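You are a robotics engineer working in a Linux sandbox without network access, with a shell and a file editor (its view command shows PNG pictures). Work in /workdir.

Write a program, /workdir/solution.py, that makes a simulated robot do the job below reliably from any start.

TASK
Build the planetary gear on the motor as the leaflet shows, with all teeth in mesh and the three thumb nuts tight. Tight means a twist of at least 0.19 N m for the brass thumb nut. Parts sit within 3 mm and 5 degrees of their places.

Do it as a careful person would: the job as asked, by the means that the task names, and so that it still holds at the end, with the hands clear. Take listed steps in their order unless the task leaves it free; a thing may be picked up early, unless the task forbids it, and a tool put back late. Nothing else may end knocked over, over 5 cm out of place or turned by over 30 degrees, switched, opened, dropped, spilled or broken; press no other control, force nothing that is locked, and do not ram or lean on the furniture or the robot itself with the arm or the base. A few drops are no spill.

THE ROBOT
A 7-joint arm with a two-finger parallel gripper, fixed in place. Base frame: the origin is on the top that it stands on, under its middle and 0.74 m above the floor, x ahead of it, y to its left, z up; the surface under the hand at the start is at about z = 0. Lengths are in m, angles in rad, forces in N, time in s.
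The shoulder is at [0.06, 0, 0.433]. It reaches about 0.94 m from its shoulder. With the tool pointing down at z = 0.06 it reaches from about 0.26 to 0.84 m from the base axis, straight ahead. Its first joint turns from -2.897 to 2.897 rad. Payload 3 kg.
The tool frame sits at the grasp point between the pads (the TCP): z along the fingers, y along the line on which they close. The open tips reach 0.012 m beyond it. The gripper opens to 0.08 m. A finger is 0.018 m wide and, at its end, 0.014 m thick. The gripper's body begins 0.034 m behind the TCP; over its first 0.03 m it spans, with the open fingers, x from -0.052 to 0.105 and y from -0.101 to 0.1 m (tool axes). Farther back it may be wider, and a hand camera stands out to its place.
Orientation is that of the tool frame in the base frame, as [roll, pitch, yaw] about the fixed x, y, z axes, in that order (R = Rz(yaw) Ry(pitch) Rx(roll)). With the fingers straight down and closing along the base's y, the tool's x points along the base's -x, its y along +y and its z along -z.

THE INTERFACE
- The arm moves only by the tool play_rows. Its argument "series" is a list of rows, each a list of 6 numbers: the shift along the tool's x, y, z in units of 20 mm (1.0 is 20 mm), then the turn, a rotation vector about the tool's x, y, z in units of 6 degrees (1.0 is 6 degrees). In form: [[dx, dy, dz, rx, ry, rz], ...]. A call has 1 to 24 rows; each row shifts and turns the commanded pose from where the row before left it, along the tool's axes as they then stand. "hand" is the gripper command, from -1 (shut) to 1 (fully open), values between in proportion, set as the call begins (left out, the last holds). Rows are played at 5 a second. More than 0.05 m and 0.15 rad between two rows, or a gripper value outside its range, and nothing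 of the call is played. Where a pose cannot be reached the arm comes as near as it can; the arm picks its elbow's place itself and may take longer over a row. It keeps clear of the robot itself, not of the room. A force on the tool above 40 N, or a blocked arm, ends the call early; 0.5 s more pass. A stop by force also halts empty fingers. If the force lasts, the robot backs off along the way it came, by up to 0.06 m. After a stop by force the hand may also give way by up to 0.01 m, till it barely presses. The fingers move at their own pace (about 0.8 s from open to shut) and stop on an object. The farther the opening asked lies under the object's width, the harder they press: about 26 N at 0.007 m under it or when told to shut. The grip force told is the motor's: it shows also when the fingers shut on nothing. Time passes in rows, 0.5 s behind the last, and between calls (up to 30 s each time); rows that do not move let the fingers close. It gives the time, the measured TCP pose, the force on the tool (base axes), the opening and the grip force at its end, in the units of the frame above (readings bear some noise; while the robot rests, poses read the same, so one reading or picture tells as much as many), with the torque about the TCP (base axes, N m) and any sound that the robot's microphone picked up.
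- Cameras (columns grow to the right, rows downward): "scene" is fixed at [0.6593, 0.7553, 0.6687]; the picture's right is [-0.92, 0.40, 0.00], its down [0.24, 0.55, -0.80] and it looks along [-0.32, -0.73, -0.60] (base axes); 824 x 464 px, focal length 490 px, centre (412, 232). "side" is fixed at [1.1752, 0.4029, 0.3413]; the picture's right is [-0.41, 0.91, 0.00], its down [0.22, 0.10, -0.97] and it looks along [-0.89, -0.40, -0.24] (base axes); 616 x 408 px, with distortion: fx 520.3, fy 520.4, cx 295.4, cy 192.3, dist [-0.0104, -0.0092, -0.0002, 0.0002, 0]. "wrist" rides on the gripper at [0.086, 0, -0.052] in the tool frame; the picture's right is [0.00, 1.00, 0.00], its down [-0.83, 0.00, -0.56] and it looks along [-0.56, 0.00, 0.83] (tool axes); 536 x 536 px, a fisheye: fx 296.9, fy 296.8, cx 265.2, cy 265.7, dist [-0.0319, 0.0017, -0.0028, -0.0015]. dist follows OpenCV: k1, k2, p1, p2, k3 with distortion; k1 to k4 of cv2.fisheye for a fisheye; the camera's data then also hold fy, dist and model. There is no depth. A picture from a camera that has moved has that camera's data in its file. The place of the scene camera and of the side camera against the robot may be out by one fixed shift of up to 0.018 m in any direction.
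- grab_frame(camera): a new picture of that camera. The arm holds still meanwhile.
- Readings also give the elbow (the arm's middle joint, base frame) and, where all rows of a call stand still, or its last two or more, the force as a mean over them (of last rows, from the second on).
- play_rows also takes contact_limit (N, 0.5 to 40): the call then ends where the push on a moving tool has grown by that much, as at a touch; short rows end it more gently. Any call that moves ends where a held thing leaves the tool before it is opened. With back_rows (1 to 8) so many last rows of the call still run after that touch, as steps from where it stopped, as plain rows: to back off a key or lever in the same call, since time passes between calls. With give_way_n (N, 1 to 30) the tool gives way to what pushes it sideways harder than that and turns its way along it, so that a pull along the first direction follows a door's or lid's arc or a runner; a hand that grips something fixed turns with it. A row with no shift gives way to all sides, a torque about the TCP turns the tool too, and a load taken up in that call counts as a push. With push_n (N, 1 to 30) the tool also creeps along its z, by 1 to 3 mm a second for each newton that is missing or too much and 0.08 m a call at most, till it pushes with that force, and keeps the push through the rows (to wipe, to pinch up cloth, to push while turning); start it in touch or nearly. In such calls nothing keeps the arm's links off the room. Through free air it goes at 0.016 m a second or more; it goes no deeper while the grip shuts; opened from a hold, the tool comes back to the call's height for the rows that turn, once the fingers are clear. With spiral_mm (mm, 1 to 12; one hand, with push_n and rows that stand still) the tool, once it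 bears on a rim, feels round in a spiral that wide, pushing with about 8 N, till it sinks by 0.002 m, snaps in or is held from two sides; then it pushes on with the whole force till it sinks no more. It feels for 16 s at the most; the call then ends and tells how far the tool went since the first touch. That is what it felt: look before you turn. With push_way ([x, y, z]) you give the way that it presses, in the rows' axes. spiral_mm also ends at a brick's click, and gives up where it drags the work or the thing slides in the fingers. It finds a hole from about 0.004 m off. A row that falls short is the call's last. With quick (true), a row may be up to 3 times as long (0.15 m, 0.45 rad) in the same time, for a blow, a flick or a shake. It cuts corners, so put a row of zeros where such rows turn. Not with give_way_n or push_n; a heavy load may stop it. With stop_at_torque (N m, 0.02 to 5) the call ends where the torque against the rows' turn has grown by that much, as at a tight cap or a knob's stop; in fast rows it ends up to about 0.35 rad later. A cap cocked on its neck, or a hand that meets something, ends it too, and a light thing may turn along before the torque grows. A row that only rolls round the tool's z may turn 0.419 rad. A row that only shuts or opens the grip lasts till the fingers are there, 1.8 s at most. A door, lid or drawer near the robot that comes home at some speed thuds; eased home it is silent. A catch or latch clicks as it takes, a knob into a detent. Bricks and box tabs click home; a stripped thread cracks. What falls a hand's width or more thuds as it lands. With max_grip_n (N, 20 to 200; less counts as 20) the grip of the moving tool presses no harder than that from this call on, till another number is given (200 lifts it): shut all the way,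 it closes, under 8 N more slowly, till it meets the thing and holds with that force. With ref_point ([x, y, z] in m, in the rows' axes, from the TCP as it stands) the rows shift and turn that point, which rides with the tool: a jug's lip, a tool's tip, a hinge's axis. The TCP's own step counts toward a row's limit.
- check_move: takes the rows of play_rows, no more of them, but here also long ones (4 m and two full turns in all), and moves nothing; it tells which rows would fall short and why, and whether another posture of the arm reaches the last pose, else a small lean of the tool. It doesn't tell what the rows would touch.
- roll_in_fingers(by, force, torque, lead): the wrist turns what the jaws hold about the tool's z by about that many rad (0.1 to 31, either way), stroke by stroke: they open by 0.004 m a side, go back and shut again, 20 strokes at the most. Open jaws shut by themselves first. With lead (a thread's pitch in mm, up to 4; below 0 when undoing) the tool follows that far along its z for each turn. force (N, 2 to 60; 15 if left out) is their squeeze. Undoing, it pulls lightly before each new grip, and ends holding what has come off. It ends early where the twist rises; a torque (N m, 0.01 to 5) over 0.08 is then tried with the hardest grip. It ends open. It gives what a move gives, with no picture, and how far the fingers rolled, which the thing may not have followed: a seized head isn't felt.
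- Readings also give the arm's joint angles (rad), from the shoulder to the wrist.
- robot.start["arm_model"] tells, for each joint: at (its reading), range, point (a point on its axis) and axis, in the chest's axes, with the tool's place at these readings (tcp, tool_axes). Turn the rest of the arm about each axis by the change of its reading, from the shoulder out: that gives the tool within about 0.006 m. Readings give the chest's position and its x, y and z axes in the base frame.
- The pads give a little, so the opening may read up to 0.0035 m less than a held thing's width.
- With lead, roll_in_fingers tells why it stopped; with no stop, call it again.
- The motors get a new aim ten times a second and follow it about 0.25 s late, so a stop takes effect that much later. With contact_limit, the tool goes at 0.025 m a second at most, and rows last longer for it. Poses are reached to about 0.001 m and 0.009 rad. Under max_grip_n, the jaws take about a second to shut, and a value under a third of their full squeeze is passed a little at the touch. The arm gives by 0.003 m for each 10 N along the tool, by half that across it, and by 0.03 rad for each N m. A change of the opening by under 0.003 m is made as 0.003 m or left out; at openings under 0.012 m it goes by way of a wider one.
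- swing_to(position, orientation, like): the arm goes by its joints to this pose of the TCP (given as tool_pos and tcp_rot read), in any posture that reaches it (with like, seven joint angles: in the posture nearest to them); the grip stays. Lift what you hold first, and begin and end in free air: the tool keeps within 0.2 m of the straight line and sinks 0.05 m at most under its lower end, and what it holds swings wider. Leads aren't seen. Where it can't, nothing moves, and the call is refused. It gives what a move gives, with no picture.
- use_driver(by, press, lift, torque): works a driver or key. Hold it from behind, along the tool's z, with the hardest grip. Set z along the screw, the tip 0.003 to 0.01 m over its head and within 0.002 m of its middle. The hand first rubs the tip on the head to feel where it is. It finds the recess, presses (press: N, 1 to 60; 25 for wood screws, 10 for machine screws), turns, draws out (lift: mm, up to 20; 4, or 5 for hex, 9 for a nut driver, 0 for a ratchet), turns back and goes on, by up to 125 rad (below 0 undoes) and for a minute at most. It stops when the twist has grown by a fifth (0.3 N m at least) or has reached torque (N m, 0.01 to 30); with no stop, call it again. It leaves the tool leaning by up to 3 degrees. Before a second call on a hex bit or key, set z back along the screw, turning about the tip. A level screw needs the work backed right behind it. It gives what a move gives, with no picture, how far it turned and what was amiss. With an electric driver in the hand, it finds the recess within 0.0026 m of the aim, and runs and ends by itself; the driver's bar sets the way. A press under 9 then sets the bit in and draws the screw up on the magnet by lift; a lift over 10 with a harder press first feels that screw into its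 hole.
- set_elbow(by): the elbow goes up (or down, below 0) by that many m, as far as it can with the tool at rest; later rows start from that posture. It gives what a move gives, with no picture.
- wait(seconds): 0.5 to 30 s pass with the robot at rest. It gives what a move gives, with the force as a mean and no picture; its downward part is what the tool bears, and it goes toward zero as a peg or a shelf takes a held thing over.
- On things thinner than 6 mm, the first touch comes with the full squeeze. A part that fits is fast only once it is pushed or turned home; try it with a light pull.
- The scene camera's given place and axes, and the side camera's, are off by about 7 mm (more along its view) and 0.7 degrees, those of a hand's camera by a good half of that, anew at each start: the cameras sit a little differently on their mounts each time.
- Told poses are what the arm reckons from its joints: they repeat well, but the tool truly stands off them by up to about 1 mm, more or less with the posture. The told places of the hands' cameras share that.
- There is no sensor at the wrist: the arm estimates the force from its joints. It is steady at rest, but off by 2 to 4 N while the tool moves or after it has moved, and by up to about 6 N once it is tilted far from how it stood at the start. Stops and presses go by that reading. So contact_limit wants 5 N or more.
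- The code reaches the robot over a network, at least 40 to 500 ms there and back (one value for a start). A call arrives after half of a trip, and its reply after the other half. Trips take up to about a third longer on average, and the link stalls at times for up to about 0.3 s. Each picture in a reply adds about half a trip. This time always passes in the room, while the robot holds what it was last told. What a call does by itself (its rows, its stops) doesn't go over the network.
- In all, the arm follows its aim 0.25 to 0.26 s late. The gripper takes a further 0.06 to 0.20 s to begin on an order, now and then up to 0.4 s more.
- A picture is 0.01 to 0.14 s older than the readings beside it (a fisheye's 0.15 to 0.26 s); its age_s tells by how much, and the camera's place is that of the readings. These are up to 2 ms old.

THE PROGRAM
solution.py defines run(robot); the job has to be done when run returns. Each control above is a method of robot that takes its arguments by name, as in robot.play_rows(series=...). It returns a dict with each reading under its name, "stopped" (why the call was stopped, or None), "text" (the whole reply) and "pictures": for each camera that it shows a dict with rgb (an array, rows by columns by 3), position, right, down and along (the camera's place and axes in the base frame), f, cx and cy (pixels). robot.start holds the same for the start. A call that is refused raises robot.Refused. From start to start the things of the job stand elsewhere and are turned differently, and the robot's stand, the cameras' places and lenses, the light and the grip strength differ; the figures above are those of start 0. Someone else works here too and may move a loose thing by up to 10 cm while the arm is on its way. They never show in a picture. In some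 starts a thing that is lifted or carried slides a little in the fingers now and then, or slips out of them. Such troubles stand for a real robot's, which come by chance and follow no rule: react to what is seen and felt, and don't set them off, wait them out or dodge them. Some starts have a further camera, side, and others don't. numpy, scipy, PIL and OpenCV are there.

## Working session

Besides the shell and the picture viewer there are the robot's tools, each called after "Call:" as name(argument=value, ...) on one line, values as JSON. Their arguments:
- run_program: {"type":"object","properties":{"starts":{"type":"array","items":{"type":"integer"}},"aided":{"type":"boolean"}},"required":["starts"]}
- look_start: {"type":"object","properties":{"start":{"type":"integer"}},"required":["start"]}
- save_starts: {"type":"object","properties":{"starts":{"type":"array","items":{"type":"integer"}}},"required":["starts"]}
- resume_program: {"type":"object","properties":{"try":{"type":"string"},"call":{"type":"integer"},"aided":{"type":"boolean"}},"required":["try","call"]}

Start 0 reads:
t: 0.0
tool_pos: [0.3763, -0.2719, 0.3707]
tcp_rot: [3.141, 0.0, 3.142]
ft_force: [0.0, 0.0, 0.0]
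torque: [0.0, 0.0, 0.0]
gripper_width: 0.0799
gripper_force: 0.0
joint angles: [-0.7, -0.314, -0.01, 2.578, -0.003, 0.88, -0.707]
elbow: [0.0451, 0.012, 0.7589]
chest position: [-0.0, -0.0001, 0.4332]
chest axes: [[1.0, 0.0, 0.0], [0.0, 1.0, 0.0], [0.0, 0.0, 1.0]]
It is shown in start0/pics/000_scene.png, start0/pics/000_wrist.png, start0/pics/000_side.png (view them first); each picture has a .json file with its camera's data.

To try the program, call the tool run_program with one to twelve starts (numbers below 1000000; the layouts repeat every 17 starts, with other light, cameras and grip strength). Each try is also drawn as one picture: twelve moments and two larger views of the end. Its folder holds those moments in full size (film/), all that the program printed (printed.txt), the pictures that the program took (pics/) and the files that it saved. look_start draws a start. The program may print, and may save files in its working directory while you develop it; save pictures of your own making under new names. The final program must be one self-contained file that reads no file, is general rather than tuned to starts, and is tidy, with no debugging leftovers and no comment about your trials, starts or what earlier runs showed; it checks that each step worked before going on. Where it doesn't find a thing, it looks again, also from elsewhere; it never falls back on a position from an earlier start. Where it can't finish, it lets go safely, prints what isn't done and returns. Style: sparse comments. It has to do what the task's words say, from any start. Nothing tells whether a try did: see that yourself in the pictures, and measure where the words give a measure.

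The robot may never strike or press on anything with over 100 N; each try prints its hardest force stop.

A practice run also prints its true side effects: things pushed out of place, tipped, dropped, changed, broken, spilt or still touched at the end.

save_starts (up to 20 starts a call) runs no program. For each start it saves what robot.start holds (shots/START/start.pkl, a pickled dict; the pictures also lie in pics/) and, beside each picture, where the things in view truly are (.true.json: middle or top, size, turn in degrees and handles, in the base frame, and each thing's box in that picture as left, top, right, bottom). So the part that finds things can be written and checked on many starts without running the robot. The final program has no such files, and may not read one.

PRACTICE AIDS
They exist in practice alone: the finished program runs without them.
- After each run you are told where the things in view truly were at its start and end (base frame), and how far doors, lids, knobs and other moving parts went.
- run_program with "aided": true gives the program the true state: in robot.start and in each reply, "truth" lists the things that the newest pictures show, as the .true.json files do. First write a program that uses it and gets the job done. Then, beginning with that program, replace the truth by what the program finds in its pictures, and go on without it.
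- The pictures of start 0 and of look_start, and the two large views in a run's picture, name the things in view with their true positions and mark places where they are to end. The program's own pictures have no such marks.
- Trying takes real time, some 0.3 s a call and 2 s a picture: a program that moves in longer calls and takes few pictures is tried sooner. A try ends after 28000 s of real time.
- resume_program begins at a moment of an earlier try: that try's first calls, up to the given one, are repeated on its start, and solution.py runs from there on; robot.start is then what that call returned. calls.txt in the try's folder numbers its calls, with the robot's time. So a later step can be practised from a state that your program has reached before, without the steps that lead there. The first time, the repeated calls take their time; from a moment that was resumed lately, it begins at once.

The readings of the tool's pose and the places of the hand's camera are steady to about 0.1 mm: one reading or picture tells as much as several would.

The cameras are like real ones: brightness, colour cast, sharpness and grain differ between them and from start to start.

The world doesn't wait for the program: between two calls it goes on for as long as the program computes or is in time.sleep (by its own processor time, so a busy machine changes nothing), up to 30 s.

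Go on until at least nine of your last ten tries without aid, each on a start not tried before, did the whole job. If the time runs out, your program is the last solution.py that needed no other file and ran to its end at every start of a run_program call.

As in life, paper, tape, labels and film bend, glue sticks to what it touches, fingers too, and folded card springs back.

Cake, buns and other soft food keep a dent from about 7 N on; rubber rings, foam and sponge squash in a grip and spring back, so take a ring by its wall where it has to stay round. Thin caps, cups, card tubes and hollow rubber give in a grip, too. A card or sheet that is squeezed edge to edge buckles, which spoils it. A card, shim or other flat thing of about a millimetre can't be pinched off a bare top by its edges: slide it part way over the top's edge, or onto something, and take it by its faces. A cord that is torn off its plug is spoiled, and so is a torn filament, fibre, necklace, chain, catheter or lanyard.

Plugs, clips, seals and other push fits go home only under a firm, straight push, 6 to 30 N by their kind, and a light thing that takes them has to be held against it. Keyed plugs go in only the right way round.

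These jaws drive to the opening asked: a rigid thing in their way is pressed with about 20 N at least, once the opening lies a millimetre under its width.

```bash
cd /workdir; ls -laR . | head -50; cat start0/pics/*.json; nproc; free -g; python3 -c "import cv2, scipy, numpy; print(cv2.__version__, scipy.__version__, numpy.__version__)"
```

```text
.:
total 16
drwxr-xr-x  4 agent agent 4096 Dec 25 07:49 .
drwxr-xr-x 22 root  root  4096 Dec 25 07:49 ..
drwxr-xr-x  2 agent agent 4096 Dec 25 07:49 pics
drwxr-xr-x  3 agent agent 4096 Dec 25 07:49 start0

./pics:
total 8
drwxr-xr-x 2 agent agent 4096 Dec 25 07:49 .
drwxr-xr-x 4 agent agent 4096 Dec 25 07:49 ..

./start0:
total 12
drwxr-xr-x 3 agent agent 4096 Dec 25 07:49 .
drwxr-xr-x 4 agent agent 4096 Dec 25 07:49 ..
drwxr-xr-x 2 agent agent 4096 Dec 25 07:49 pics

./start0/pics:
total 1176
drwxr-xr-x 2 agent agent   4096 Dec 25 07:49 .
drwxr-xr-x 3 agent agent   4096 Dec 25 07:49 ..
-rw-r--r-- 1 agent agent    197 Jan  1  1970 000_scene.json
-rw-r--r-- 1 agent agent 492238 Jan  1  1970 000_scene.png
-rw-r--r-- 1 agent agent    278 Jan  1  1970 000_side.json
-rw-r--r-- 1 agent agent 326386 Jan  1  1970 000_side.png
-rw-r--r-- 1 agent agent    275 Jan  1  1970 000_wrist.json
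-rw-r--r-- 1 agent agent 356858 Jan  1  1970 000_wrist.png
{"position": [0.6593, 0.7553, 0.6687], "right": [-0.9184, 0.3957, 0.0], "down": [0.2382, 0.5528, -0.7986], "along": [-0.316, -0.7334, -0.6019], "f": 489.9, "cx": 412.0, "cy": 232.0, "age_s": 0.091}{"position": [1.1752, 0.4029, 0.3413], "right": [-0.4094, 0.9124, 0.0], "down": [0.2195, 0.0985, -0.9706], "along": [-0.8856, -0.3974, -0.2406], "f": 520.3, "cx": 295.4, "cy": 192.3, "fy": 520.4, "dist": [-0.0104, -0.0092, -0.0002, 0.0002, 0], "model": "radial", "age_s": 0.097}{"position": [0.2889, -0.2731, 0.423], "right": [-0.0007, 1.0, -0.0012], "down": [0.8266, 0.0012, 0.5628], "along": [0.5628, -0.0006, -0.8266], "f": 296.9, "cx": 265.2, "cy": 265.7, "fy": 296.8, "dist": [-0.0319, 0.0017, -0.0028, -0.0015], "model": "fisheye", "age_s": 0.186}2
               total        used        free      shared  buff/cache   available
Mem:               3           0           3           0           0           3
Swap:              0           0           0
4.12.0 1.16.1 2.3.5
```

View /workdir/start0/pics/000_scene.png

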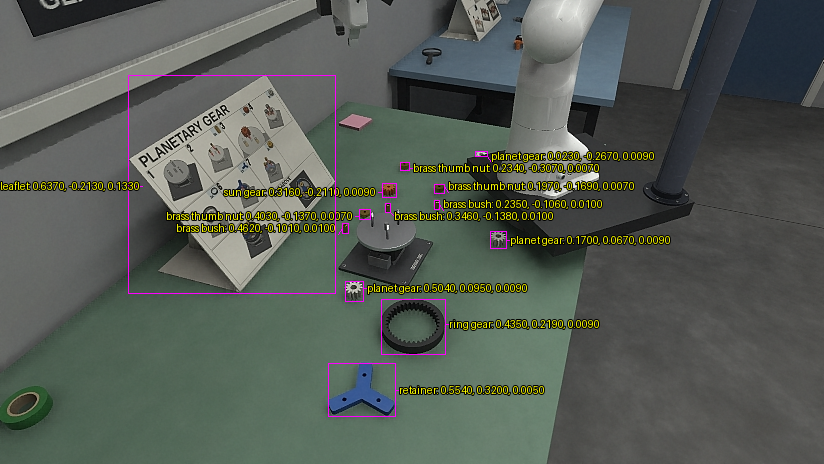

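View /workdir/start0/pics/000_wrist.png

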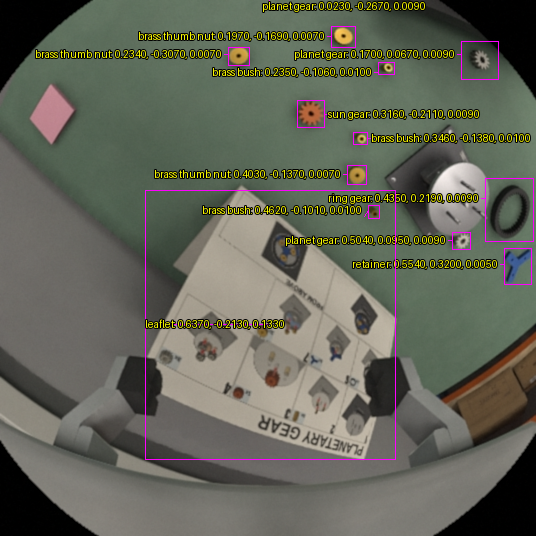

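View /workdir/start0/pics/000_side.png

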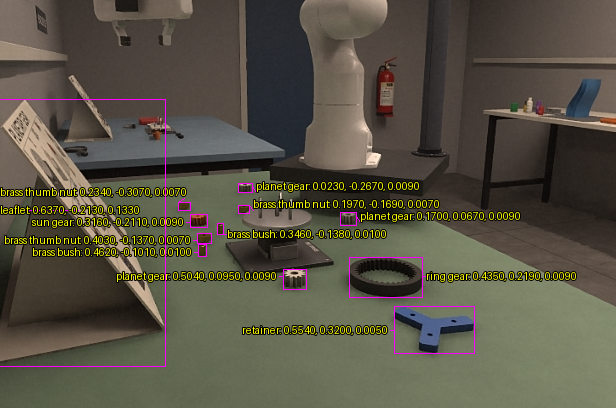

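Call:
save_starts(starts=[0,1,2,3,4,5,6,7,8,9,10,11,12,13,14,15,16])

```text
shots/0: start.pkl, pics/000_scene.true.json, pics/000_wrist.true.json, pics/000_side.true.json
shots/1: start.pkl, pics/000_scene.true.json, pics/000_wrist.true.json, pics/000_side.true.json
shots/2: start.pkl, pics/000_scene.true.json, pics/000_wrist.true.json, pics/000_side.true.json
shots/3: start.pkl, pics/000_scene.true.json, pics/000_wrist.true.json, pics/000_side.true.json
shots/4: start.pkl, pics/000_scene.true.json, pics/000_wrist.true.json, pics/000_side.true.json
shots/5: start.pkl, pics/000_scene.true.json, pics/000_wrist.true.json, pics/000_side.true.json
shots/6: start.pkl, pics/000_scene.true.json, pics/000_wrist.true.json, pics/000_side.true.json
shots/7: start.pkl, pics/000_scene.true.json, pics/000_wrist.true.json, pics/000_side.true.json
shots/8: start.pkl, pics/000_scene.true.json, pics/000_wrist.true.json, pics/000_side.true.json
shots/9: start.pkl, pics/000_scene.true.json, pics/000_wrist.true.json, pics/000_side.true.json
shots/10: start.pkl, pics/000_scene.true.json, pics/000_wrist.true.json, pics/000_side.true.json
shots/11: start.pkl, pics/000_scene.true.json, pics/000_wrist.true.json, pics/000_side.true.json
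shots/12: start.pkl, pics/000_scene.true.json, pics/000_wrist.true.json, pics/000_side.true.json
shots/13: start.pkl, pics/000_scene.true.json, pics/000_wrist.true.json, pics/000_side.true.json
shots/14: start.pkl, pics/000_scene.true.json, pics/000_wrist.true.json, pics/000_side.true.json
shots/15: start.pkl, pics/000_scene.true.json, pics/000_wrist.true.json, pics/000_side.true.json
shots/16: start.pkl, pics/000_scene.true.json, pics/000_wrist.true.json, pics/000_side.true.json
```

Call:
look_start(start=1)

```text
t: 0.0
tool_pos: [0.4856, 0.0019, 0.3301]
tcp_rot: [3.142, 0.002, -3.141]
ft_force: [0.0, 0.0, 0.0]
torque: [0.0, 0.0, 0.0]
gripper_width: 0.0799
gripper_force: 0.1
joint angles: [0.009, -0.215, -0.003, 2.599, 0.0, 0.756, 0.005]
elbow: [0.073, -0.0002, 0.7589]
chest position: [0.0002, 0.0001, 0.4331]
chest axes: [[1.0, 0.0, 0.0], [0.0, 1.0, 0.0], [0.0, 0.0, 1.0]]
pictures: runs/002_start1/pics/000_scene.png, runs/002_start1/pics/000_wrist.png, runs/002_start1/pics/000_side.png
```

```bash
cd /workdir; ls -R shots/0; cat shots/0/pics/000_scene.true.json; echo; python3 -c "
import pickle
d=pickle.load(open('shots/0/start.pkl','rb'))
for k,v in d.items():
    if k=='pictures':
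        for c,p in v.items(): print(c,{a:(b if a!='rgb' else b.shape) for a,b in p.items()})
    else: print(k,v)
"
```

```text
shots/0:
pics
start.pkl

shots/0/pics:
000_scene.json
000_scene.png
000_scene.true.json
000_side.json
000_side.png
000_side.true.json
000_wrist.json
000_wrist.png
000_wrist.true.json
{"time_s": 0.0, "things": [{"name": "sun gear", "centre": [0.316, -0.211, 0.009], "size": [0.034, 0.034, 0.018], "yaw": 52.0, "tilt": 0, "foot_top_z": [0.0, 0.018], "box": [382, 183, 396, 197]}, {"name": "ring gear", "centre": [0.435, 0.219, 0.009], "size": [0.112, 0.11, 0.018], "yaw": 69.0, "tilt": 0, "foot_top_z": [0.0, 0.018], "box": [381, 299, 445, 354]}, {"name": "retainer", "centre": [0.554, 0.32, 0.005], "size": [0.105, 0.091, 0.01], "yaw": 36.0, "tilt": 0, "foot_top_z": [0.0, 0.01], "box": [328, 363, 395, 416]}, {"name": "brass bush", "centre": [0.462, -0.101, 0.01], "size": [0.012, 0.011, 0.019], "yaw": 77.0, "tilt": 0, "foot_top_z": [0.0, 0.019], "box": [342, 223, 348, 233]}, {"name": "planet gear", "centre": [0.504, 0.095, 0.009], "size": [0.034, 0.034, 0.018], "yaw": -175.0, "tilt": 0, "foot_top_z": [0.0, 0.018], "box": [345, 281, 363, 301]}, {"name": "brass bush", "centre": [0.346, -0.138, 0.01], "size": [0.012, 0.011, 0.019], "yaw": 117.0, "tilt": 0, "foot_top_z": [0.0, 0.019], "box": [385, 203, 390, 212]}, {"name": "planet gear", "centre": [0.023, -0.267, 0.009], "size": [0.034, 0.034, 0.018], "yaw": 117.0, "tilt": 0, "foot_top_z": [0.0, 0.018], "box": [475, 151, 487, 156]}, {"name": "brass bush", "centre": [0.235, -0.106, 0.01], "size": [0.012, 0.011, 0.019], "yaw": -149.0, "tilt": 0, "foot_top_z": [0.0, 0.019], "box": [434, 200, 439, 209]}, {"name": "planet gear", "centre": [0.17, 0.067, 0.009], "size": [0.034, 0.034, 0.018], "yaw": -121.0, "tilt":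 0, "foot_top_z": [0.0, 0.018], "box": [490, 231, 506, 248]}, {"name": "brass thumb nut", "centre": [0.403, -0.137, 0.007], "size": [0.025, 0.025, 0.014], "yaw": -133.0, "tilt": 0, "foot_top_z": [0.0, 0.014], "box": [359, 209, 370, 219]}, {"name": "brass thumb nut", "centre": [0.197, -0.169, 0.007], "size": [0.025, 0.025, 0.014], "yaw": -7.0, "tilt": 0, "foot_top_z": [0.0, 0.014], "box": [434, 184, 444, 193]}, {"name": "brass thumb nut", "centre": [0.234, -0.307, 0.007], "size": [0.025, 0.025, 0.014], "yaw": -136.0, "tilt": 0, "foot_top_z": [0.0, 0.014], "box": [400, 162, 409, 170]}, {"name": "leaflet", "centre": [0.637, -0.213, 0.133], "size": [0.42, 0.193, 0.265], "yaw": -131.0, "tilt": 0, "foot_top_z": [0.0, 0.265], "box": [128, 75, 335, 293]}]}
stopped None
text t: 0.0
tool_pos: [0.3763, -0.2719, 0.3707]
tcp_rot: [3.141, 0.0, 3.142]
ft_force: [0.0, 0.0, 0.0]
torque: [0.0, 0.0, 0.0]
gripper_width: 0.0799
gripper_force: 0.0
joint angles: [-0.7, -0.314, -0.01, 2.578, -0.003, 0.88, -0.707]
elbow: [0.0451, 0.012, 0.7589]
chest position: [-0.0, -0.0001, 0.4332]
chest axes: [[1.0, 0.0, 0.0], [0.0, 1.0, 0.0], [0.0, 0.0, 1.0]]
t 0.0
tool_pos [0.3763, -0.2719, 0.3707]
tcp_rot [3.141, 0.0, 3.142]
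ft_force [0.0, 0.0, 0.0]
torque [0.0, 0.0, 0.0]
gripper_width 0.0799
gripper_force 0.0
joint angles [-0.7, -0.314, -0.01, 2.578, -0.003, 0.88, -0.707]
elbow [0.0451, 0.012, 0.7589]
chest position [-0.0, -0.0001, 0.4332]
chest axes [[1.0, 0.0, 0.0], [0.0, 1.0, 0.0], [0.0, 0.0, 1.0]]
scene {'position': array([0.6593, 0.7553, 0.6687]), 'right': array([-0.9184,  0.3957,  0.    ]), 'down': array([ 0.2382,  0.5528, -0.7986]), 'along': array([-0.316 , -0.7334, -0.6019]), 'f': 489.9, 'cx': 412.0, 'cy': 232.0, 'age_s': 0.091, 'rgb': (464, 824, 3)}
wrist {'position': array([ 0.2889, -0.2731,  0.423 ]), 'right': array([-7.0e-04,  1.0e+00, -1.2e-03]), 'down': array([0.8266, 0.0012, 0.5628]), 'along': array([ 5.628e-01, -6.000e-04, -8.266e-01]), 'f': 296.9, 'cx': 265.2, 'cy': 265.7, 'fy': 296.8, 'dist': array([-0.0319,  0.0017, -0.0028, -0.0015]), 'model': 'fisheye', 'age_s': 0.186, 'rgb': (536, 536, 3)}
side {'position': array([1.1752, 0.4029, 0.3413]), 'right': array([-0.4094,  0.9124,  0.    ]), 'down': array([ 0.2195,  0.0985, -0.9706]), 'along': array([-0.8856, -0.3974, -0.2406]), 'f': 520.3, 'cx': 295.4, 'cy': 192.3, 'fy': 520.4, 'dist': array([-0.0104, -0.0092, -0.0002,  0.0002,  0.    ]), 'model': 'radial', 'age_s': 0.097, 'rgb': (408, 616, 3)}
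arm_model {'at': [-0.69935, -0.31451, -0.011, 2.57715, -0.00436, 0.87895, -0.70738], 'range': [[-2.86234, 2.86234], [-1.72788, 1.72788], [-2.86234, 2.86234], [0.10472, 3.03687], [-2.86234, 2.86234], [-0.57596, 3.12414], [-3.64774, 2.07694]], 'point': [[0.06, 0.0, 0.0], [0.06, 0.0, 0.0], [-0.0148, 0.0629, 0.3005], [0.0446, 0.0117, 0.3261], [0.3092, -0.2148, 0.1446], [0.3092, -0.2148, 0.1446], [0.3762, -0.272, 0.0376]], 'axis': [[0.0, 0.0, 1.0], [0.6438, 0.7652, 0.0], [-0.2367, 0.1991, 0.9509], [0.6517, 0.7585, 0.0034], [0.5855, -0.5002, -0.638], [0.6496, 0.7603, 0.0], [0.0001, 0.0, -1.0]], 'slides': [False, False, False, False, False, False, False], 'tcp': [0.3762, -0.272, -0.0624], 'tool_axes': [[-1.0, -0.0004, -0.0001], [-0.0004, 1.0, 0.0], [0.0001, 0.0, -1.0]]}
```

View /workdir/runs/002_start1/pics/000_scene.png

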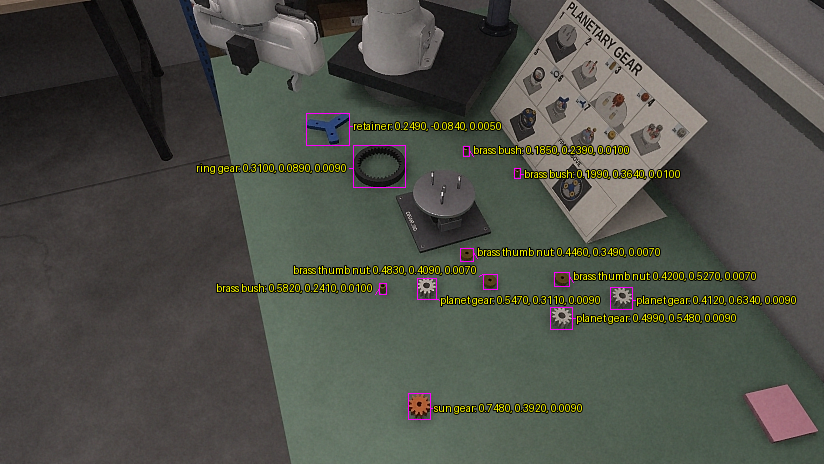

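View /workdir/runs/002_start1/pics/000_wrist.png

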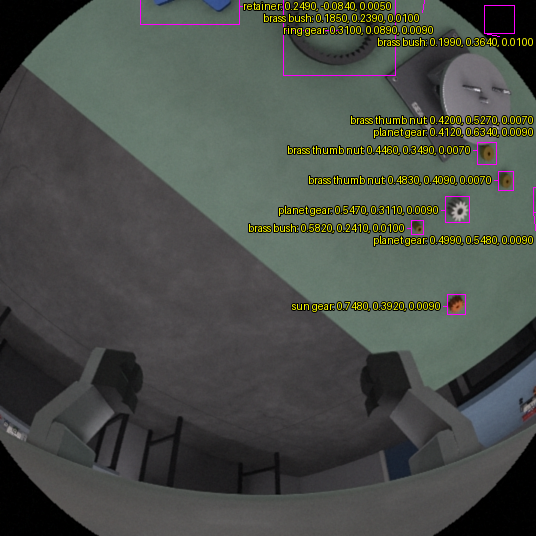

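```bash
cd /workdir; mkdir -p dev; cat > dev/ov.py <<'E'
import pickle, json, numpy as np, cv2
for grp,(a,b) in enumerate([(0,6),(6,12),(12,17)]):
    ims=[]
    for s in range(a,b):
        d=pickle.load(open(f'shots/{s}/start.pkl','rb'))
        im=d['scene']['rgb'] if 'scene' in d else d['pictures']['scene']['rgb']
        im=im.copy(); cv2.putText(im,str(s),(10,30),0,1,(255,255,0),2)
        ims.append(im)
    while len(ims)<6: ims.append(np.zeros_like(ims[0]))
    cv2.imwrite(f'dev/ov{grp}.png',np.vstack([np.hstack(ims[i:i+2]) for i in (0,2,4)])[:,:,::-1])
for s in range(17):
    d=pickle.load(open(f'shots/{s}/start.pkl','rb'))
    print(s,list(d.keys()) if s==0 else '',d['tool_pos'],d['tcp_rot'],d['chest position'])
    seen={}
    for c in('scene','wrist','side'):
        try: t=json.load(open(f'shots/{s}/pics/000_{c}.true.json'))
        except: continue
        for x in t['things']: seen[(x['name'],tuple(x['centre']))]=x
    for k in sorted(seen): print('    ',k[0],k[1],seen[k]['size'],seen[k]['yaw'],seen[k]['tilt'],'r=%.2f'%np.hypot(*k[1][:2]), {a:b for a,b in seen[k].items() if a not in('name','centre','size','yaw','tilt','box','foot_top_z')} or '')
E
python3 dev/ov.py
```

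```text
0 ['stopped', 'text', 't', 'tool_pos', 'tcp_rot', 'ft_force', 'torque', 'gripper_width', 'gripper_force', 'joint angles', 'elbow', 'chest position', 'chest axes', 'pictures', 'arm_model'] [0.3763, -0.2719, 0.3707] [3.141, 0.0, 3.142] [-0.0, -0.0001, 0.4332]
     brass bush (0.235, -0.106, 0.01) [0.012, 0.011, 0.019] -149.0 0 r=0.26 
     brass bush (0.346, -0.138, 0.01) [0.012, 0.011, 0.019] 117.0 0 r=0.37 
     brass bush (0.462, -0.101, 0.01) [0.012, 0.011, 0.019] 77.0 0 r=0.47 
     brass thumb nut (0.197, -0.169, 0.007) [0.025, 0.025, 0.014] -7.0 0 r=0.26 
     brass thumb nut (0.234, -0.307, 0.007) [0.025, 0.025, 0.014] -136.0 0 r=0.39 
     brass thumb nut (0.403, -0.137, 0.007) [0.025, 0.025, 0.014] -133.0 0 r=0.43 
     leaflet (0.637, -0.213, 0.133) [0.42, 0.193, 0.265] -131.0 0 r=0.67 
     planet gear (0.023, -0.267, 0.009) [0.034, 0.034, 0.018] 117.0 0 r=0.27 
     planet gear (0.17, 0.067, 0.009) [0.034, 0.034, 0.018] -121.0 0 r=0.18 
     planet gear (0.504, 0.095, 0.009) [0.034, 0.034, 0.018] -175.0 0 r=0.51 
     retainer (0.554, 0.32, 0.005) [0.105, 0.091, 0.01] 36.0 0 r=0.64 
     ring gear (0.435, 0.219, 0.009) [0.112, 0.11, 0.018] 69.0 0 r=0.49 
     sun gear (0.316, -0.211, 0.009) [0.034, 0.034, 0.018] 52.0 0 r=0.38 
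1  [0.4856, 0.0019, 0.3301] [3.142, 0.002, -3.141] [0.0002, 0.0001, 0.4331]
     brass bush (0.185, 0.239, 0.01) [0.012, 0.011, 0.019] 71.0 0 r=0.30 
     brass bush (0.199, 0.364, 0.01) [0.012, 0.011, 0.019] -77.0 0 r=0.41 
     brass bush (0.582, 0.241, 0.01) [0.012, 0.011, 0.019] 60.0 0 r=0.63 
     brass thumb nut (0.42, 0.527, 0.007) [0.025, 0.025, 0.014] -12.0 0 r=0.67 
     brass thumb nut (0.446, 0.349, 0.007) [0.025, 0.025, 0.014] 133.0 0 r=0.57 
     brass thumb nut (0.483, 0.409, 0.007) [0.025, 0.025, 0.014] -17.0 0 r=0.63 
     planet gear (0.412, 0.634, 0.009) [0.034, 0.034, 0.018] 154.0 0 r=0.76 
     planet gear (0.499, 0.548, 0.009) [0.034, 0.034, 0.018] -56.0 0 r=0.74 
     planet gear (0.547, 0.311, 0.009) [0.034, 0.034, 0.018] 75.0 0 r=0.63 
     retainer (0.249, -0.084, 0.005) [0.105, 0.091, 0.01] -167.0 0 r=0.26 
     ring gear (0.31, 0.089, 0.009) [0.112, 0.11, 0.018] -25.0 0 r=0.32 
     sun gear (0.748, 0.392, 0.009) [0.034, 0.034, 0.018] 7.0 0 r=0.84 
2  [0.4872, 0.2756, 0.3223] [3.142, 0.0, 3.141] [-0.0001, 0.0001, 0.4332]
     brass bush (0.359, 0.579, 0.01) [0.012, 0.011, 0.019] 11.0 0 r=0.68 
     brass bush (0.418, 0.706, 0.01) [0.012, 0.011, 0.019] -52.0 0 r=0.82 
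     brass bush (0.518, 0.292, 0.01) [0.012, 0.011, 0.019] 24.0 0 r=0.59 
     brass thumb nut (0.444, 0.587, 0.007) [0.025, 0.025, 0.014] 127.0 0 r=0.74 
     brass thumb nut (0.636, 0.569, 0.007) [0.025, 0.025, 0.014] 45.0 0 r=0.85 
     brass thumb nut (0.704, 0.319, 0.007) [0.025, 0.025, 0.014] 134.0 0 r=0.77 
     planet gear (0.262, 0.505, 0.009) [0.034, 0.034, 0.018] -42.0 0 r=0.57 
     planet gear (0.518, 0.396, 0.009) [0.034, 0.034, 0.018] 139.0 0 r=0.65 
     planet gear (0.54, 0.504, 0.009) [0.034, 0.034, 0.018] -76.0 0 r=0.74 
     retainer (0.264, 0.008, 0.005) [0.105, 0.091, 0.01] 138.0 0 r=0.26 
     ring gear (0.191, 0.268, 0.009) [0.112, 0.11, 0.018] 133.0 0 r=0.33 
     sun gear (0.358, 0.71, 0.009) [0.034, 0.034, 0.018] -129.0 0 r=0.80 
3  [0.0502, 0.5382, 0.3495] [-3.142, 0.0, -3.141] [0.0001, 0.0001, 0.4331]
     brass bush (0.318, 0.365, 0.01) [0.012, 0.011, 0.019] -115.0 0 r=0.48 
     brass bush (0.378, 0.701, 0.01) [0.012, 0.011, 0.019] -178.0 0 r=0.80 
     brass bush (0.468, 0.559, 0.01) [0.012, 0.011, 0.019] -22.0 0 r=0.73 
     brass thumb nut (0.352, 0.653, 0.007) [0.025, 0.025, 0.014] 56.0 0 r=0.74 
     brass thumb nut (0.46, 0.493, 0.007) [0.025, 0.025, 0.014] -36.0 0 r=0.67 
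     brass thumb nut (0.553, 0.416, 0.007) [0.025, 0.025, 0.014] 160.0 0 r=0.69 
     leaflet (-0.083, 0.561, 0.133) [0.42, 0.193, 0.265] 49.0 0 r=0.57 
     planet gear (0.259, 0.781, 0.009) [0.034, 0.034, 0.018] -148.0 0 r=0.82 
     planet gear (0.432, 0.72, 0.009) [0.034, 0.034, 0.018] -160.0 0 r=0.84 
     planet gear (0.551, 0.637, 0.009) [0.034, 0.034, 0.018] 88.0 0 r=0.84 
     retainer (0.217, 0.097, 0.005) [0.105, 0.091, 0.01] -168.0 0 r=0.24 
     ring gear (0.095, 0.267, 0.009) [0.112, 0.11, 0.018] 41.0 0 r=0.28 
     sun gear (0.256, 0.565, 0.009) [0.034, 0.034, 0.018] 99.0 0 r=0.62 
4  [0.485, -0.0113, 0.2869] [-3.141, 0.0, -3.141] [-0.0, 0.0, 0.433]
     brass bush (0.405, 0.322, 0.01) [0.012, 0.011, 0.019] -130.0 0 r=0.52 
     brass bush (0.487, 0.313, 0.01) [0.012, 0.011, 0.019] -156.0 0 r=0.58 
     brass bush (0.726, 0.378, 0.01) [0.012, 0.011, 0.019] 35.0 0 r=0.82 
     brass thumb nut (0.319, 0.259, 0.007) [0.025, 0.025, 0.014] -101.0 0 r=0.41 
     brass thumb nut (0.34, 0.096, 0.007) [0.025, 0.025, 0.014] -41.0 0 r=0.35 
     brass thumb nut (0.558, 0.101, 0.007) [0.025, 0.025, 0.014] 41.0 0 r=0.57 
     planet gear (0.528, 0.27, 0.009) [0.034, 0.034, 0.018] -40.0 0 r=0.59 
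     planet gear (0.572, 0.346, 0.009) [0.034, 0.034, 0.018] -93.0 0 r=0.67 
     planet gear (0.706, 0.495, 0.009) [0.034, 0.034, 0.018] -18.0 0 r=0.86 
     retainer (0.228, -0.044, 0.005) [0.105, 0.091, 0.01] 11.0 0 r=0.23 
     ring gear (0.491, 0.021, 0.009) [0.112, 0.11, 0.018] -52.0 0 r=0.49 
     sun gear (0.787, 0.2, 0.009) [0.034, 0.034, 0.018] 129.0 0 r=0.81 
5  [0.4447, 0.3399, 0.3205] [-3.14, 0.0, 3.139] [0.0001, 0.0, 0.4329]
     brass bush (0.198, 0.57, 0.01) [0.012, 0.011, 0.019] -18.0 0 r=0.60 
     brass bush (0.324, 0.602, 0.01) [0.012, 0.011, 0.019] 4.0 0 r=0.68 
     brass bush (0.444, 0.602, 0.01) [0.012, 0.011, 0.019] -163.0 0 r=0.75 
     brass thumb nut (0.321, 0.654, 0.007) [0.025, 0.025, 0.014] 48.0 0 r=0.73 
     brass thumb nut (0.349, 0.553, 0.007) [0.025, 0.025, 0.014] 111.0 0 r=0.65 
     brass thumb nut (0.374, 0.679, 0.007) [0.025, 0.025, 0.014] 166.0 0 r=0.78 
     planet gear (0.37, 0.326, 0.009) [0.034, 0.034, 0.018] 89.0 0 r=0.49 
     planet gear (0.426, 0.706, 0.009) [0.034, 0.034, 0.018] 148.0 0 r=0.82 
     planet gear (0.52, 0.329, 0.009) [0.034, 0.034, 0.018] -139.0 0 r=0.62 
     retainer (0.059, 0.299, 0.005) [0.105, 0.091, 0.01] 19.0 0 r=0.30 
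     ring gear (0.306, 0.186, 0.009) [0.112, 0.11, 0.018] 172.0 0 r=0.36 
     sun gear (0.312, 0.484, 0.009) [0.034, 0.034, 0.018] -31.0 0 r=0.58 
6  [0.2527, 0.389, 0.3317] [-3.141, 0.0, 3.141] [0.0001, 0.0001, 0.433]
     brass bush (0.369, 0.436, 0.01) [0.012, 0.011, 0.019] -161.0 0 r=0.57 
     brass bush (0.419, 0.095, 0.01) [0.012, 0.011, 0.019] 2.0 0 r=0.43 
     brass bush (0.48, 0.585, 0.01) [0.012, 0.011, 0.019] 93.0 0 r=0.76 
     brass thumb nut (0.177, 0.213, 0.007) [0.025, 0.025, 0.014] -56.0 0 r=0.28 
     brass thumb nut (0.465, 0.444, 0.007) [0.025, 0.025, 0.014] 130.0 0 r=0.64 
     brass thumb nut (0.556, 0.507, 0.007) [0.025, 0.025, 0.014] -179.0 0 r=0.75 
     leaflet (0.177, 0.452, 0.133) [0.42, 0.193, 0.265] 52.0 0 r=0.49 
     planet gear (0.485, 0.209, 0.009) [0.034, 0.034, 0.018] -96.0 0 r=0.53 
     planet gear (0.552, 0.299, 0.009) [0.034, 0.034, 0.018] -170.0 0 r=0.63 
     planet gear (0.758, 0.349, 0.009) [0.034, 0.034, 0.018] 41.0 0 r=0.83 
     retainer (0.286, -0.057, 0.005) [0.105, 0.091, 0.01] -36.0 0 r=0.29 
     ring gear (0.243, 0.139, 0.009) [0.112, 0.11, 0.018] 41.0 0 r=0.28 
     sun gear (0.468, 0.353, 0.009) [0.034, 0.034, 0.018] 66.0 0 r=0.59 
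7  [0.3492, 0.2529, 0.3925] [3.14, -0.002, 3.14] [0.0001, 0.0001, 0.433]
     brass bush (0.492, 0.389, 0.01) [0.012, 0.011, 0.019] 72.0 0 r=0.63 
     brass bush (0.57, 0.37, 0.01) [0.012, 0.011, 0.019] 176.0 0 r=0.68 
     brass bush (0.612, 0.579, 0.01) [0.012, 0.011, 0.019] 48.0 0 r=0.84 
     brass thumb nut (0.535, 0.439, 0.007) [0.025, 0.025, 0.014] -48.0 0 r=0.69 
     brass thumb nut (0.639, 0.413, 0.007) [0.025, 0.025, 0.014] -5.0 0 r=0.76 
     brass thumb nut (0.705, 0.506, 0.007) [0.025, 0.025, 0.014] 100.0 0 r=0.87 
     leaflet (0.169, 0.433, 0.133) [0.42, 0.193, 0.265] 45.0 0 r=0.46 
     planet gear (0.26, 0.276, 0.009) [0.034, 0.034, 0.018] -37.0 0 r=0.38 
     planet gear (0.447, 0.455, 0.009) [0.034, 0.034, 0.018] -88.0 0 r=0.64 
     planet gear (0.715, 0.431, 0.009) [0.034, 0.034, 0.018] 66.0 0 r=0.83 
     retainer (0.278, 0.019, 0.005) [0.105, 0.091, 0.01] 84.0 0 r=0.28 
     ring gear (0.503, 0.164, 0.009) [0.112, 0.11, 0.018] -42.0 0 r=0.53 
     sun gear (0.577, 0.257, 0.009) [0.034, 0.034, 0.018] 167.0 0 r=0.63 
8  [-0.0018, 0.3919, 0.3445] [-3.141, 0.0, 3.14] [0.0001, 0.0001, 0.4329]
     brass bush (0.193, 0.483, 0.01) [0.012, 0.011, 0.019] -92.0 0 r=0.52 
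     brass bush (0.343, 0.344, 0.01) [0.012, 0.011, 0.019] 34.0 0 r=0.49 
     brass bush (0.489, 0.339, 0.01) [0.012, 0.011, 0.019] 134.0 0 r=0.60 
     brass thumb nut (0.391, 0.199, 0.007) [0.025, 0.025, 0.014] 54.0 0 r=0.44 
     brass thumb nut (0.506, 0.382, 0.007) [0.025, 0.025, 0.014] 120.0 0 r=0.63 
     brass thumb nut (0.567, 0.373, 0.007) [0.025, 0.025, 0.014] 44.0 0 r=0.68 
     planet gear (0.042, 0.471, 0.009) [0.034, 0.034, 0.018] 157.0 0 r=0.47 
     planet gear (0.189, 0.132, 0.009) [0.034, 0.034, 0.018] 17.0 0 r=0.23 
     planet gear (0.252, 0.303, 0.009) [0.034, 0.034, 0.018] -62.0 0 r=0.39 
     retainer (0.581, 0.54, 0.005) [0.105, 0.091, 0.01] 40.0 0 r=0.79 
     ring gear (0.31, 0.564, 0.009) [0.112, 0.11, 0.018] -159.0 0 r=0.64 
     sun gear (0.353, 0.282, 0.009) [0.034, 0.034, 0.018] 151.0 0 r=0.45 
9  [0.3531, 0.3329, 0.3816] [3.14, 0.002, 3.142] [-0.0001, 0.0001, 0.4331]
     brass bush (0.777, -0.047, 0.01) [0.012, 0.011, 0.019] -97.0 0 r=0.78 
     brass bush (0.789, -0.106, 0.01) [0.012, 0.011, 0.019] 172.0 0 r=0.80 
     brass bush (0.816, 0.011, 0.01) [0.012, 0.011, 0.019] 141.0 0 r=0.82 
     brass thumb nut (0.486, 0.126, 0.007) [0.025, 0.025, 0.014] 147.0 0 r=0.50 
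     brass thumb nut (0.572, -0.012, 0.007) [0.025, 0.025, 0.014] -70.0 0 r=0.57 
     brass thumb nut (0.758, 0.145, 0.007) [0.025, 0.025, 0.014] -111.0 0 r=0.77 
     leaflet (0.38, 0.312, 0.133) [0.42, 0.193, 0.265] -2.0 0 r=0.49 
     planet gear (0.508, -0.18, 0.009) [0.034, 0.034, 0.018] -49.0 0 r=0.54 
     planet gear (0.582, 0.087, 0.009) [0.034, 0.034, 0.018] 50.0 0 r=0.59 
     planet gear (0.635, -0.093, 0.009) [0.034, 0.034, 0.018] 129.0 0 r=0.64 
     retainer (0.146, -0.24, 0.005) [0.105, 0.091, 0.01] -152.0 0 r=0.28 
     ring gear (0.307, 0.119, 0.009) [0.112, 0.11, 0.018] 62.0 0 r=0.33 
     sun gear (0.689, 0.002, 0.009) [0.034, 0.034, 0.018] 167.0 0 r=0.69 
10  [0.5113, 0.2281, 0.3217] [-3.142, 0.0, -3.142] [0.0001, 0.0, 0.433]
     brass bush (0.703, 0.39, 0.01) [0.012, 0.011, 0.019] -32.0 0 r=0.80 
     brass bush (0.707, 0.098, 0.01) [0.012, 0.011, 0.019] -147.0 0 r=0.71 
     brass bush (0.771, 0.259, 0.01) [0.012, 0.011, 0.019] -135.0 0 r=0.81 
     brass thumb nut (0.396, 0.428, 0.007) [0.025, 0.025, 0.014] -12.0 0 r=0.58 
     brass thumb nut (0.604, 0.302, 0.007) [0.025, 0.025, 0.014] -130.0 0 r=0.68 
     brass thumb nut (0.631, 0.392, 0.007) [0.025, 0.025, 0.014] -167.0 0 r=0.74 
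     planet gear (0.529, 0.262, 0.009) [0.034, 0.034, 0.018] 64.0 0 r=0.59 
     planet gear (0.529, 0.407, 0.009) [0.034, 0.034, 0.018] -100.0 0 r=0.67 
     planet gear (0.598, 0.179, 0.009) [0.034, 0.034, 0.018] 174.0 0 r=0.62 
     retainer (0.091, 0.321, 0.005) [0.105, 0.091, 0.01] -42.0 0 r=0.33 
     ring gear (0.238, 0.159, 0.009) [0.112, 0.11, 0.018] 75.0 0 r=0.29 
     sun gear (0.761, 0.151, 0.009) [0.034, 0.034, 0.018] 98.0 0 r=0.78 
11  [0.1843, 0.4671, 0.3623] [3.141, 0.0, -3.142] [0.0, -0.0001, 0.4328]
     brass bush (0.267, 0.302, 0.01) [0.012, 0.011, 0.019] -27.0 0 r=0.40 
     brass bush (0.553, 0.261, 0.01) [0.012, 0.011, 0.019] -102.0 0 r=0.61 
     brass bush (0.619, 0.356, 0.01) [0.012, 0.011, 0.019] -163.0 0 r=0.71 
     brass thumb nut (0.412, 0.411, 0.007) [0.025, 0.025, 0.014] -160.0 0 r=0.58 
     brass thumb nut (0.445, 0.487, 0.007) [0.025, 0.025, 0.014] 63.0 0 r=0.66 
     brass thumb nut (0.643, 0.29, 0.007) [0.025, 0.025, 0.014] -119.0 0 r=0.71 
     leaflet (0.202, 0.443, 0.133) [0.42, 0.193, 0.265] 45.0 0 r=0.49 
     planet gear (0.57, 0.324, 0.009) [0.034, 0.034, 0.018] 96.0 0 r=0.66 
     planet gear (0.582, 0.403, 0.009) [0.034, 0.034, 0.018] -128.0 0 r=0.71 
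     planet gear (0.756, 0.365, 0.009) [0.034, 0.034, 0.018] 124.0 0 r=0.84 
     retainer (0.272, -0.133, 0.005) [0.105, 0.091, 0.01] -31.0 0 r=0.30 
     ring gear (0.387, -0.006, 0.009) [0.112, 0.11, 0.018] 19.0 0 r=0.39 
     sun gear (0.728, 0.252, 0.009) [0.034, 0.034, 0.018] -47.0 0 r=0.77 
12  [0.4764, 0.2945, 0.3545] [3.14, 0.002, 3.142] [0.0001, -0.0, 0.433]
     brass bush (0.054, 0.483, 0.01) [0.012, 0.011, 0.019] 142.0 0 r=0.49 
     brass bush (0.083, 0.598, 0.01) [0.012, 0.011, 0.019] 148.0 0 r=0.60 
     brass bush (0.217, 0.594, 0.01) [0.012, 0.011, 0.019] 38.0 0 r=0.63 
     brass thumb nut (0.175, 0.758, 0.007) [0.025, 0.025, 0.014] 11.0 0 r=0.78 
     brass thumb nut (0.189, 0.705, 0.007) [0.025, 0.025, 0.014] 109.0 0 r=0.73 
     brass thumb nut (0.366, 0.566, 0.007) [0.025, 0.025, 0.014] 76.0 0 r=0.67 
     planet gear (0.027, 0.576, 0.009) [0.034, 0.034, 0.018] -12.0 0 r=0.58 
     planet gear (0.083, 0.775, 0.009) [0.034, 0.034, 0.018] 43.0 0 r=0.78 
     planet gear (0.34, 0.747, 0.009) [0.034, 0.034, 0.018] 169.0 0 r=0.82 
     retainer (0.307, 0.214, 0.005) [0.105, 0.091, 0.01] 162.0 0 r=0.37 
     ring gear (0.389, 0.44, 0.009) [0.112, 0.11, 0.018] -69.0 0 r=0.59 
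     sun gear (0.157, 0.572, 0.009) [0.034, 0.034, 0.018] -158.0 0 r=0.59 
13  [0.0143, 0.4261, 0.2871] [-3.142, 0.0, 3.141] [0.0001, 0.0, 0.433]
     brass bush (0.225, 0.553, 0.01) [0.012, 0.011, 0.019] 171.0 0 r=0.60 
     brass bush (0.255, 0.483, 0.01) [0.012, 0.011, 0.019] 134.0 0 r=0.55 
     brass bush (0.322, 0.59, 0.01) [0.012, 0.011, 0.019] -28.0 0 r=0.67 
     brass thumb nut (0.25, 0.684, 0.007) [0.025, 0.025, 0.014] 105.0 0 r=0.73 
     brass thumb nut (0.252, 0.758, 0.007) [0.025, 0.025, 0.014] -11.0 0 r=0.80 
     brass thumb nut (0.472, 0.496, 0.007) [0.025, 0.025, 0.014] 127.0 0 r=0.68 
     leaflet (-0.083, 0.726, 0.133) [0.42, 0.193, 0.265] 48.0 0 r=0.73 
     planet gear (0.04, 0.37, 0.009) [0.034, 0.034, 0.018] -106.0 0 r=0.37 
     planet gear (0.106, 0.636, 0.009) [0.034, 0.034, 0.018] -44.0 0 r=0.64 
     planet gear (0.274, 0.528, 0.009) [0.034, 0.034, 0.018] -100.0 0 r=0.59 
     retainer (-0.068, 0.428, 0.005) [0.105, 0.091, 0.01] -103.0 0 r=0.43 
     ring gear (0.191, 0.314, 0.009) [0.112, 0.11, 0.018] -145.0 0 r=0.37 
     sun gear (0.407, 0.613, 0.009) [0.034, 0.034, 0.018] 19.0 0 r=0.74 
14  [0.2063, -0.3518, 0.3866] [-3.142, 0.0, 3.142] [-0.0002, 0.0, 0.433]
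     brass bush (0.549, -0.262, 0.01) [0.012, 0.011, 0.019] -122.0 0 r=0.61 
     brass bush (0.668, -0.196, 0.01) [0.012, 0.011, 0.019] -80.0 0 r=0.70 
     brass bush (0.706, -0.007, 0.01) [0.012, 0.011, 0.019] 18.0 0 r=0.71 
     brass thumb nut (0.429, -0.004, 0.007) [0.025, 0.025, 0.014] 12.0 0 r=0.43 
     brass thumb nut (0.62, -0.243, 0.007) [0.025, 0.025, 0.014] -174.0 0 r=0.67 
     brass thumb nut (0.872, -0.149, 0.007) [0.025, 0.025, 0.014] -147.0 0 r=0.88 
     planet gear (0.354, -0.294, 0.009) [0.034, 0.034, 0.018] -41.0 0 r=0.46 
     planet gear (0.595, -0.1, 0.009) [0.034, 0.034, 0.018] 142.0 0 r=0.60 
     planet gear (0.688, -0.06, 0.009) [0.034, 0.034, 0.018] 126.0 0 r=0.69 
     retainer (0.284, -0.154, 0.005) [0.105, 0.091, 0.01] 84.0 0 r=0.32 
     ring gear (0.18, -0.314, 0.009) [0.112, 0.11, 0.018] -56.0 0 r=0.36 
     sun gear (0.593, 0.005, 0.009) [0.034, 0.034, 0.018] -73.0 0 r=0.59 
15  [0.4606, 0.1277, 0.343] [3.141, -0.002, 3.14] [-0.0001, -0.0001, 0.4329]
     brass bush (0.534, 0.091, 0.01) [0.012, 0.011, 0.019] -84.0 0 r=0.54 
     brass bush (0.562, 0.197, 0.01) [0.012, 0.011, 0.019] 15.0 0 r=0.60 
     brass bush (0.759, 0.404, 0.01) [0.012, 0.011, 0.019] 3.0 0 r=0.86 
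     brass thumb nut (0.49, 0.447, 0.007) [0.025, 0.025, 0.014] -22.0 0 r=0.66 
     brass thumb nut (0.518, 0.173, 0.007) [0.025, 0.025, 0.014] 66.0 0 r=0.55 
     brass thumb nut (0.574, 0.52, 0.007) [0.025, 0.025, 0.014] -48.0 0 r=0.77 
     planet gear (0.443, 0.395, 0.009) [0.034, 0.034, 0.018] -116.0 0 r=0.59 
     planet gear (0.555, 0.351, 0.009) [0.034, 0.034, 0.018] -40.0 0 r=0.66 
     planet gear (0.675, 0.29, 0.009) [0.034, 0.034, 0.018] 125.0 0 r=0.73 
     retainer (0.268, 0.005, 0.005) [0.105, 0.091, 0.01] -1.0 0 r=0.27 
     ring gear (0.331, 0.341, 0.009) [0.112, 0.11, 0.018] 28.0 0 r=0.48 
     sun gear (0.525, 0.558, 0.009) [0.034, 0.034, 0.018] 91.0 0 r=0.77 
16  [0.3183, 0.3755, 0.3074] [3.141, 0.0, 3.141] [0.0, 0.0001, 0.4329]
     brass bush (0.57, 0.413, 0.01) [0.012, 0.011, 0.019] -22.0 0 r=0.70 
     brass bush (0.724, 0.18, 0.01) [0.012, 0.011, 0.019] -93.0 0 r=0.75 
     brass bush (0.732, 0.407, 0.01) [0.012, 0.011, 0.019] 138.0 0 r=0.84 
     brass thumb nut (0.34, 0.398, 0.007) [0.025, 0.025, 0.014] 38.0 0 r=0.52 
     brass thumb nut (0.79, 0.175, 0.007) [0.025, 0.025, 0.014] 4.0 0 r=0.81 
     brass thumb nut (0.816, 0.076, 0.007) [0.025, 0.025, 0.014] 176.0 0 r=0.82 
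     leaflet (0.307, 0.602, 0.133) [0.42, 0.193, 0.265] -4.0 0 r=0.68 
     planet gear (0.436, 0.031, 0.009) [0.034, 0.034, 0.018] -31.0 0 r=0.44 
     planet gear (0.452, 0.102, 0.009) [0.034, 0.034, 0.018] 110.0 0 r=0.46 
     planet gear (0.564, 0.251, 0.009) [0.034, 0.034, 0.018] -34.0 0 r=0.62 
     retainer (0.061, 0.369, 0.005) [0.105, 0.091, 0.01] -3.0 0 r=0.37 
     ring gear (0.221, 0.202, 0.009) [0.112, 0.11, 0.018] 154.0 0 r=0.30 
     sun gear (0.859, 0.259, 0.009) [0.034, 0.034, 0.018] -122.0 0 r=0.90 
```

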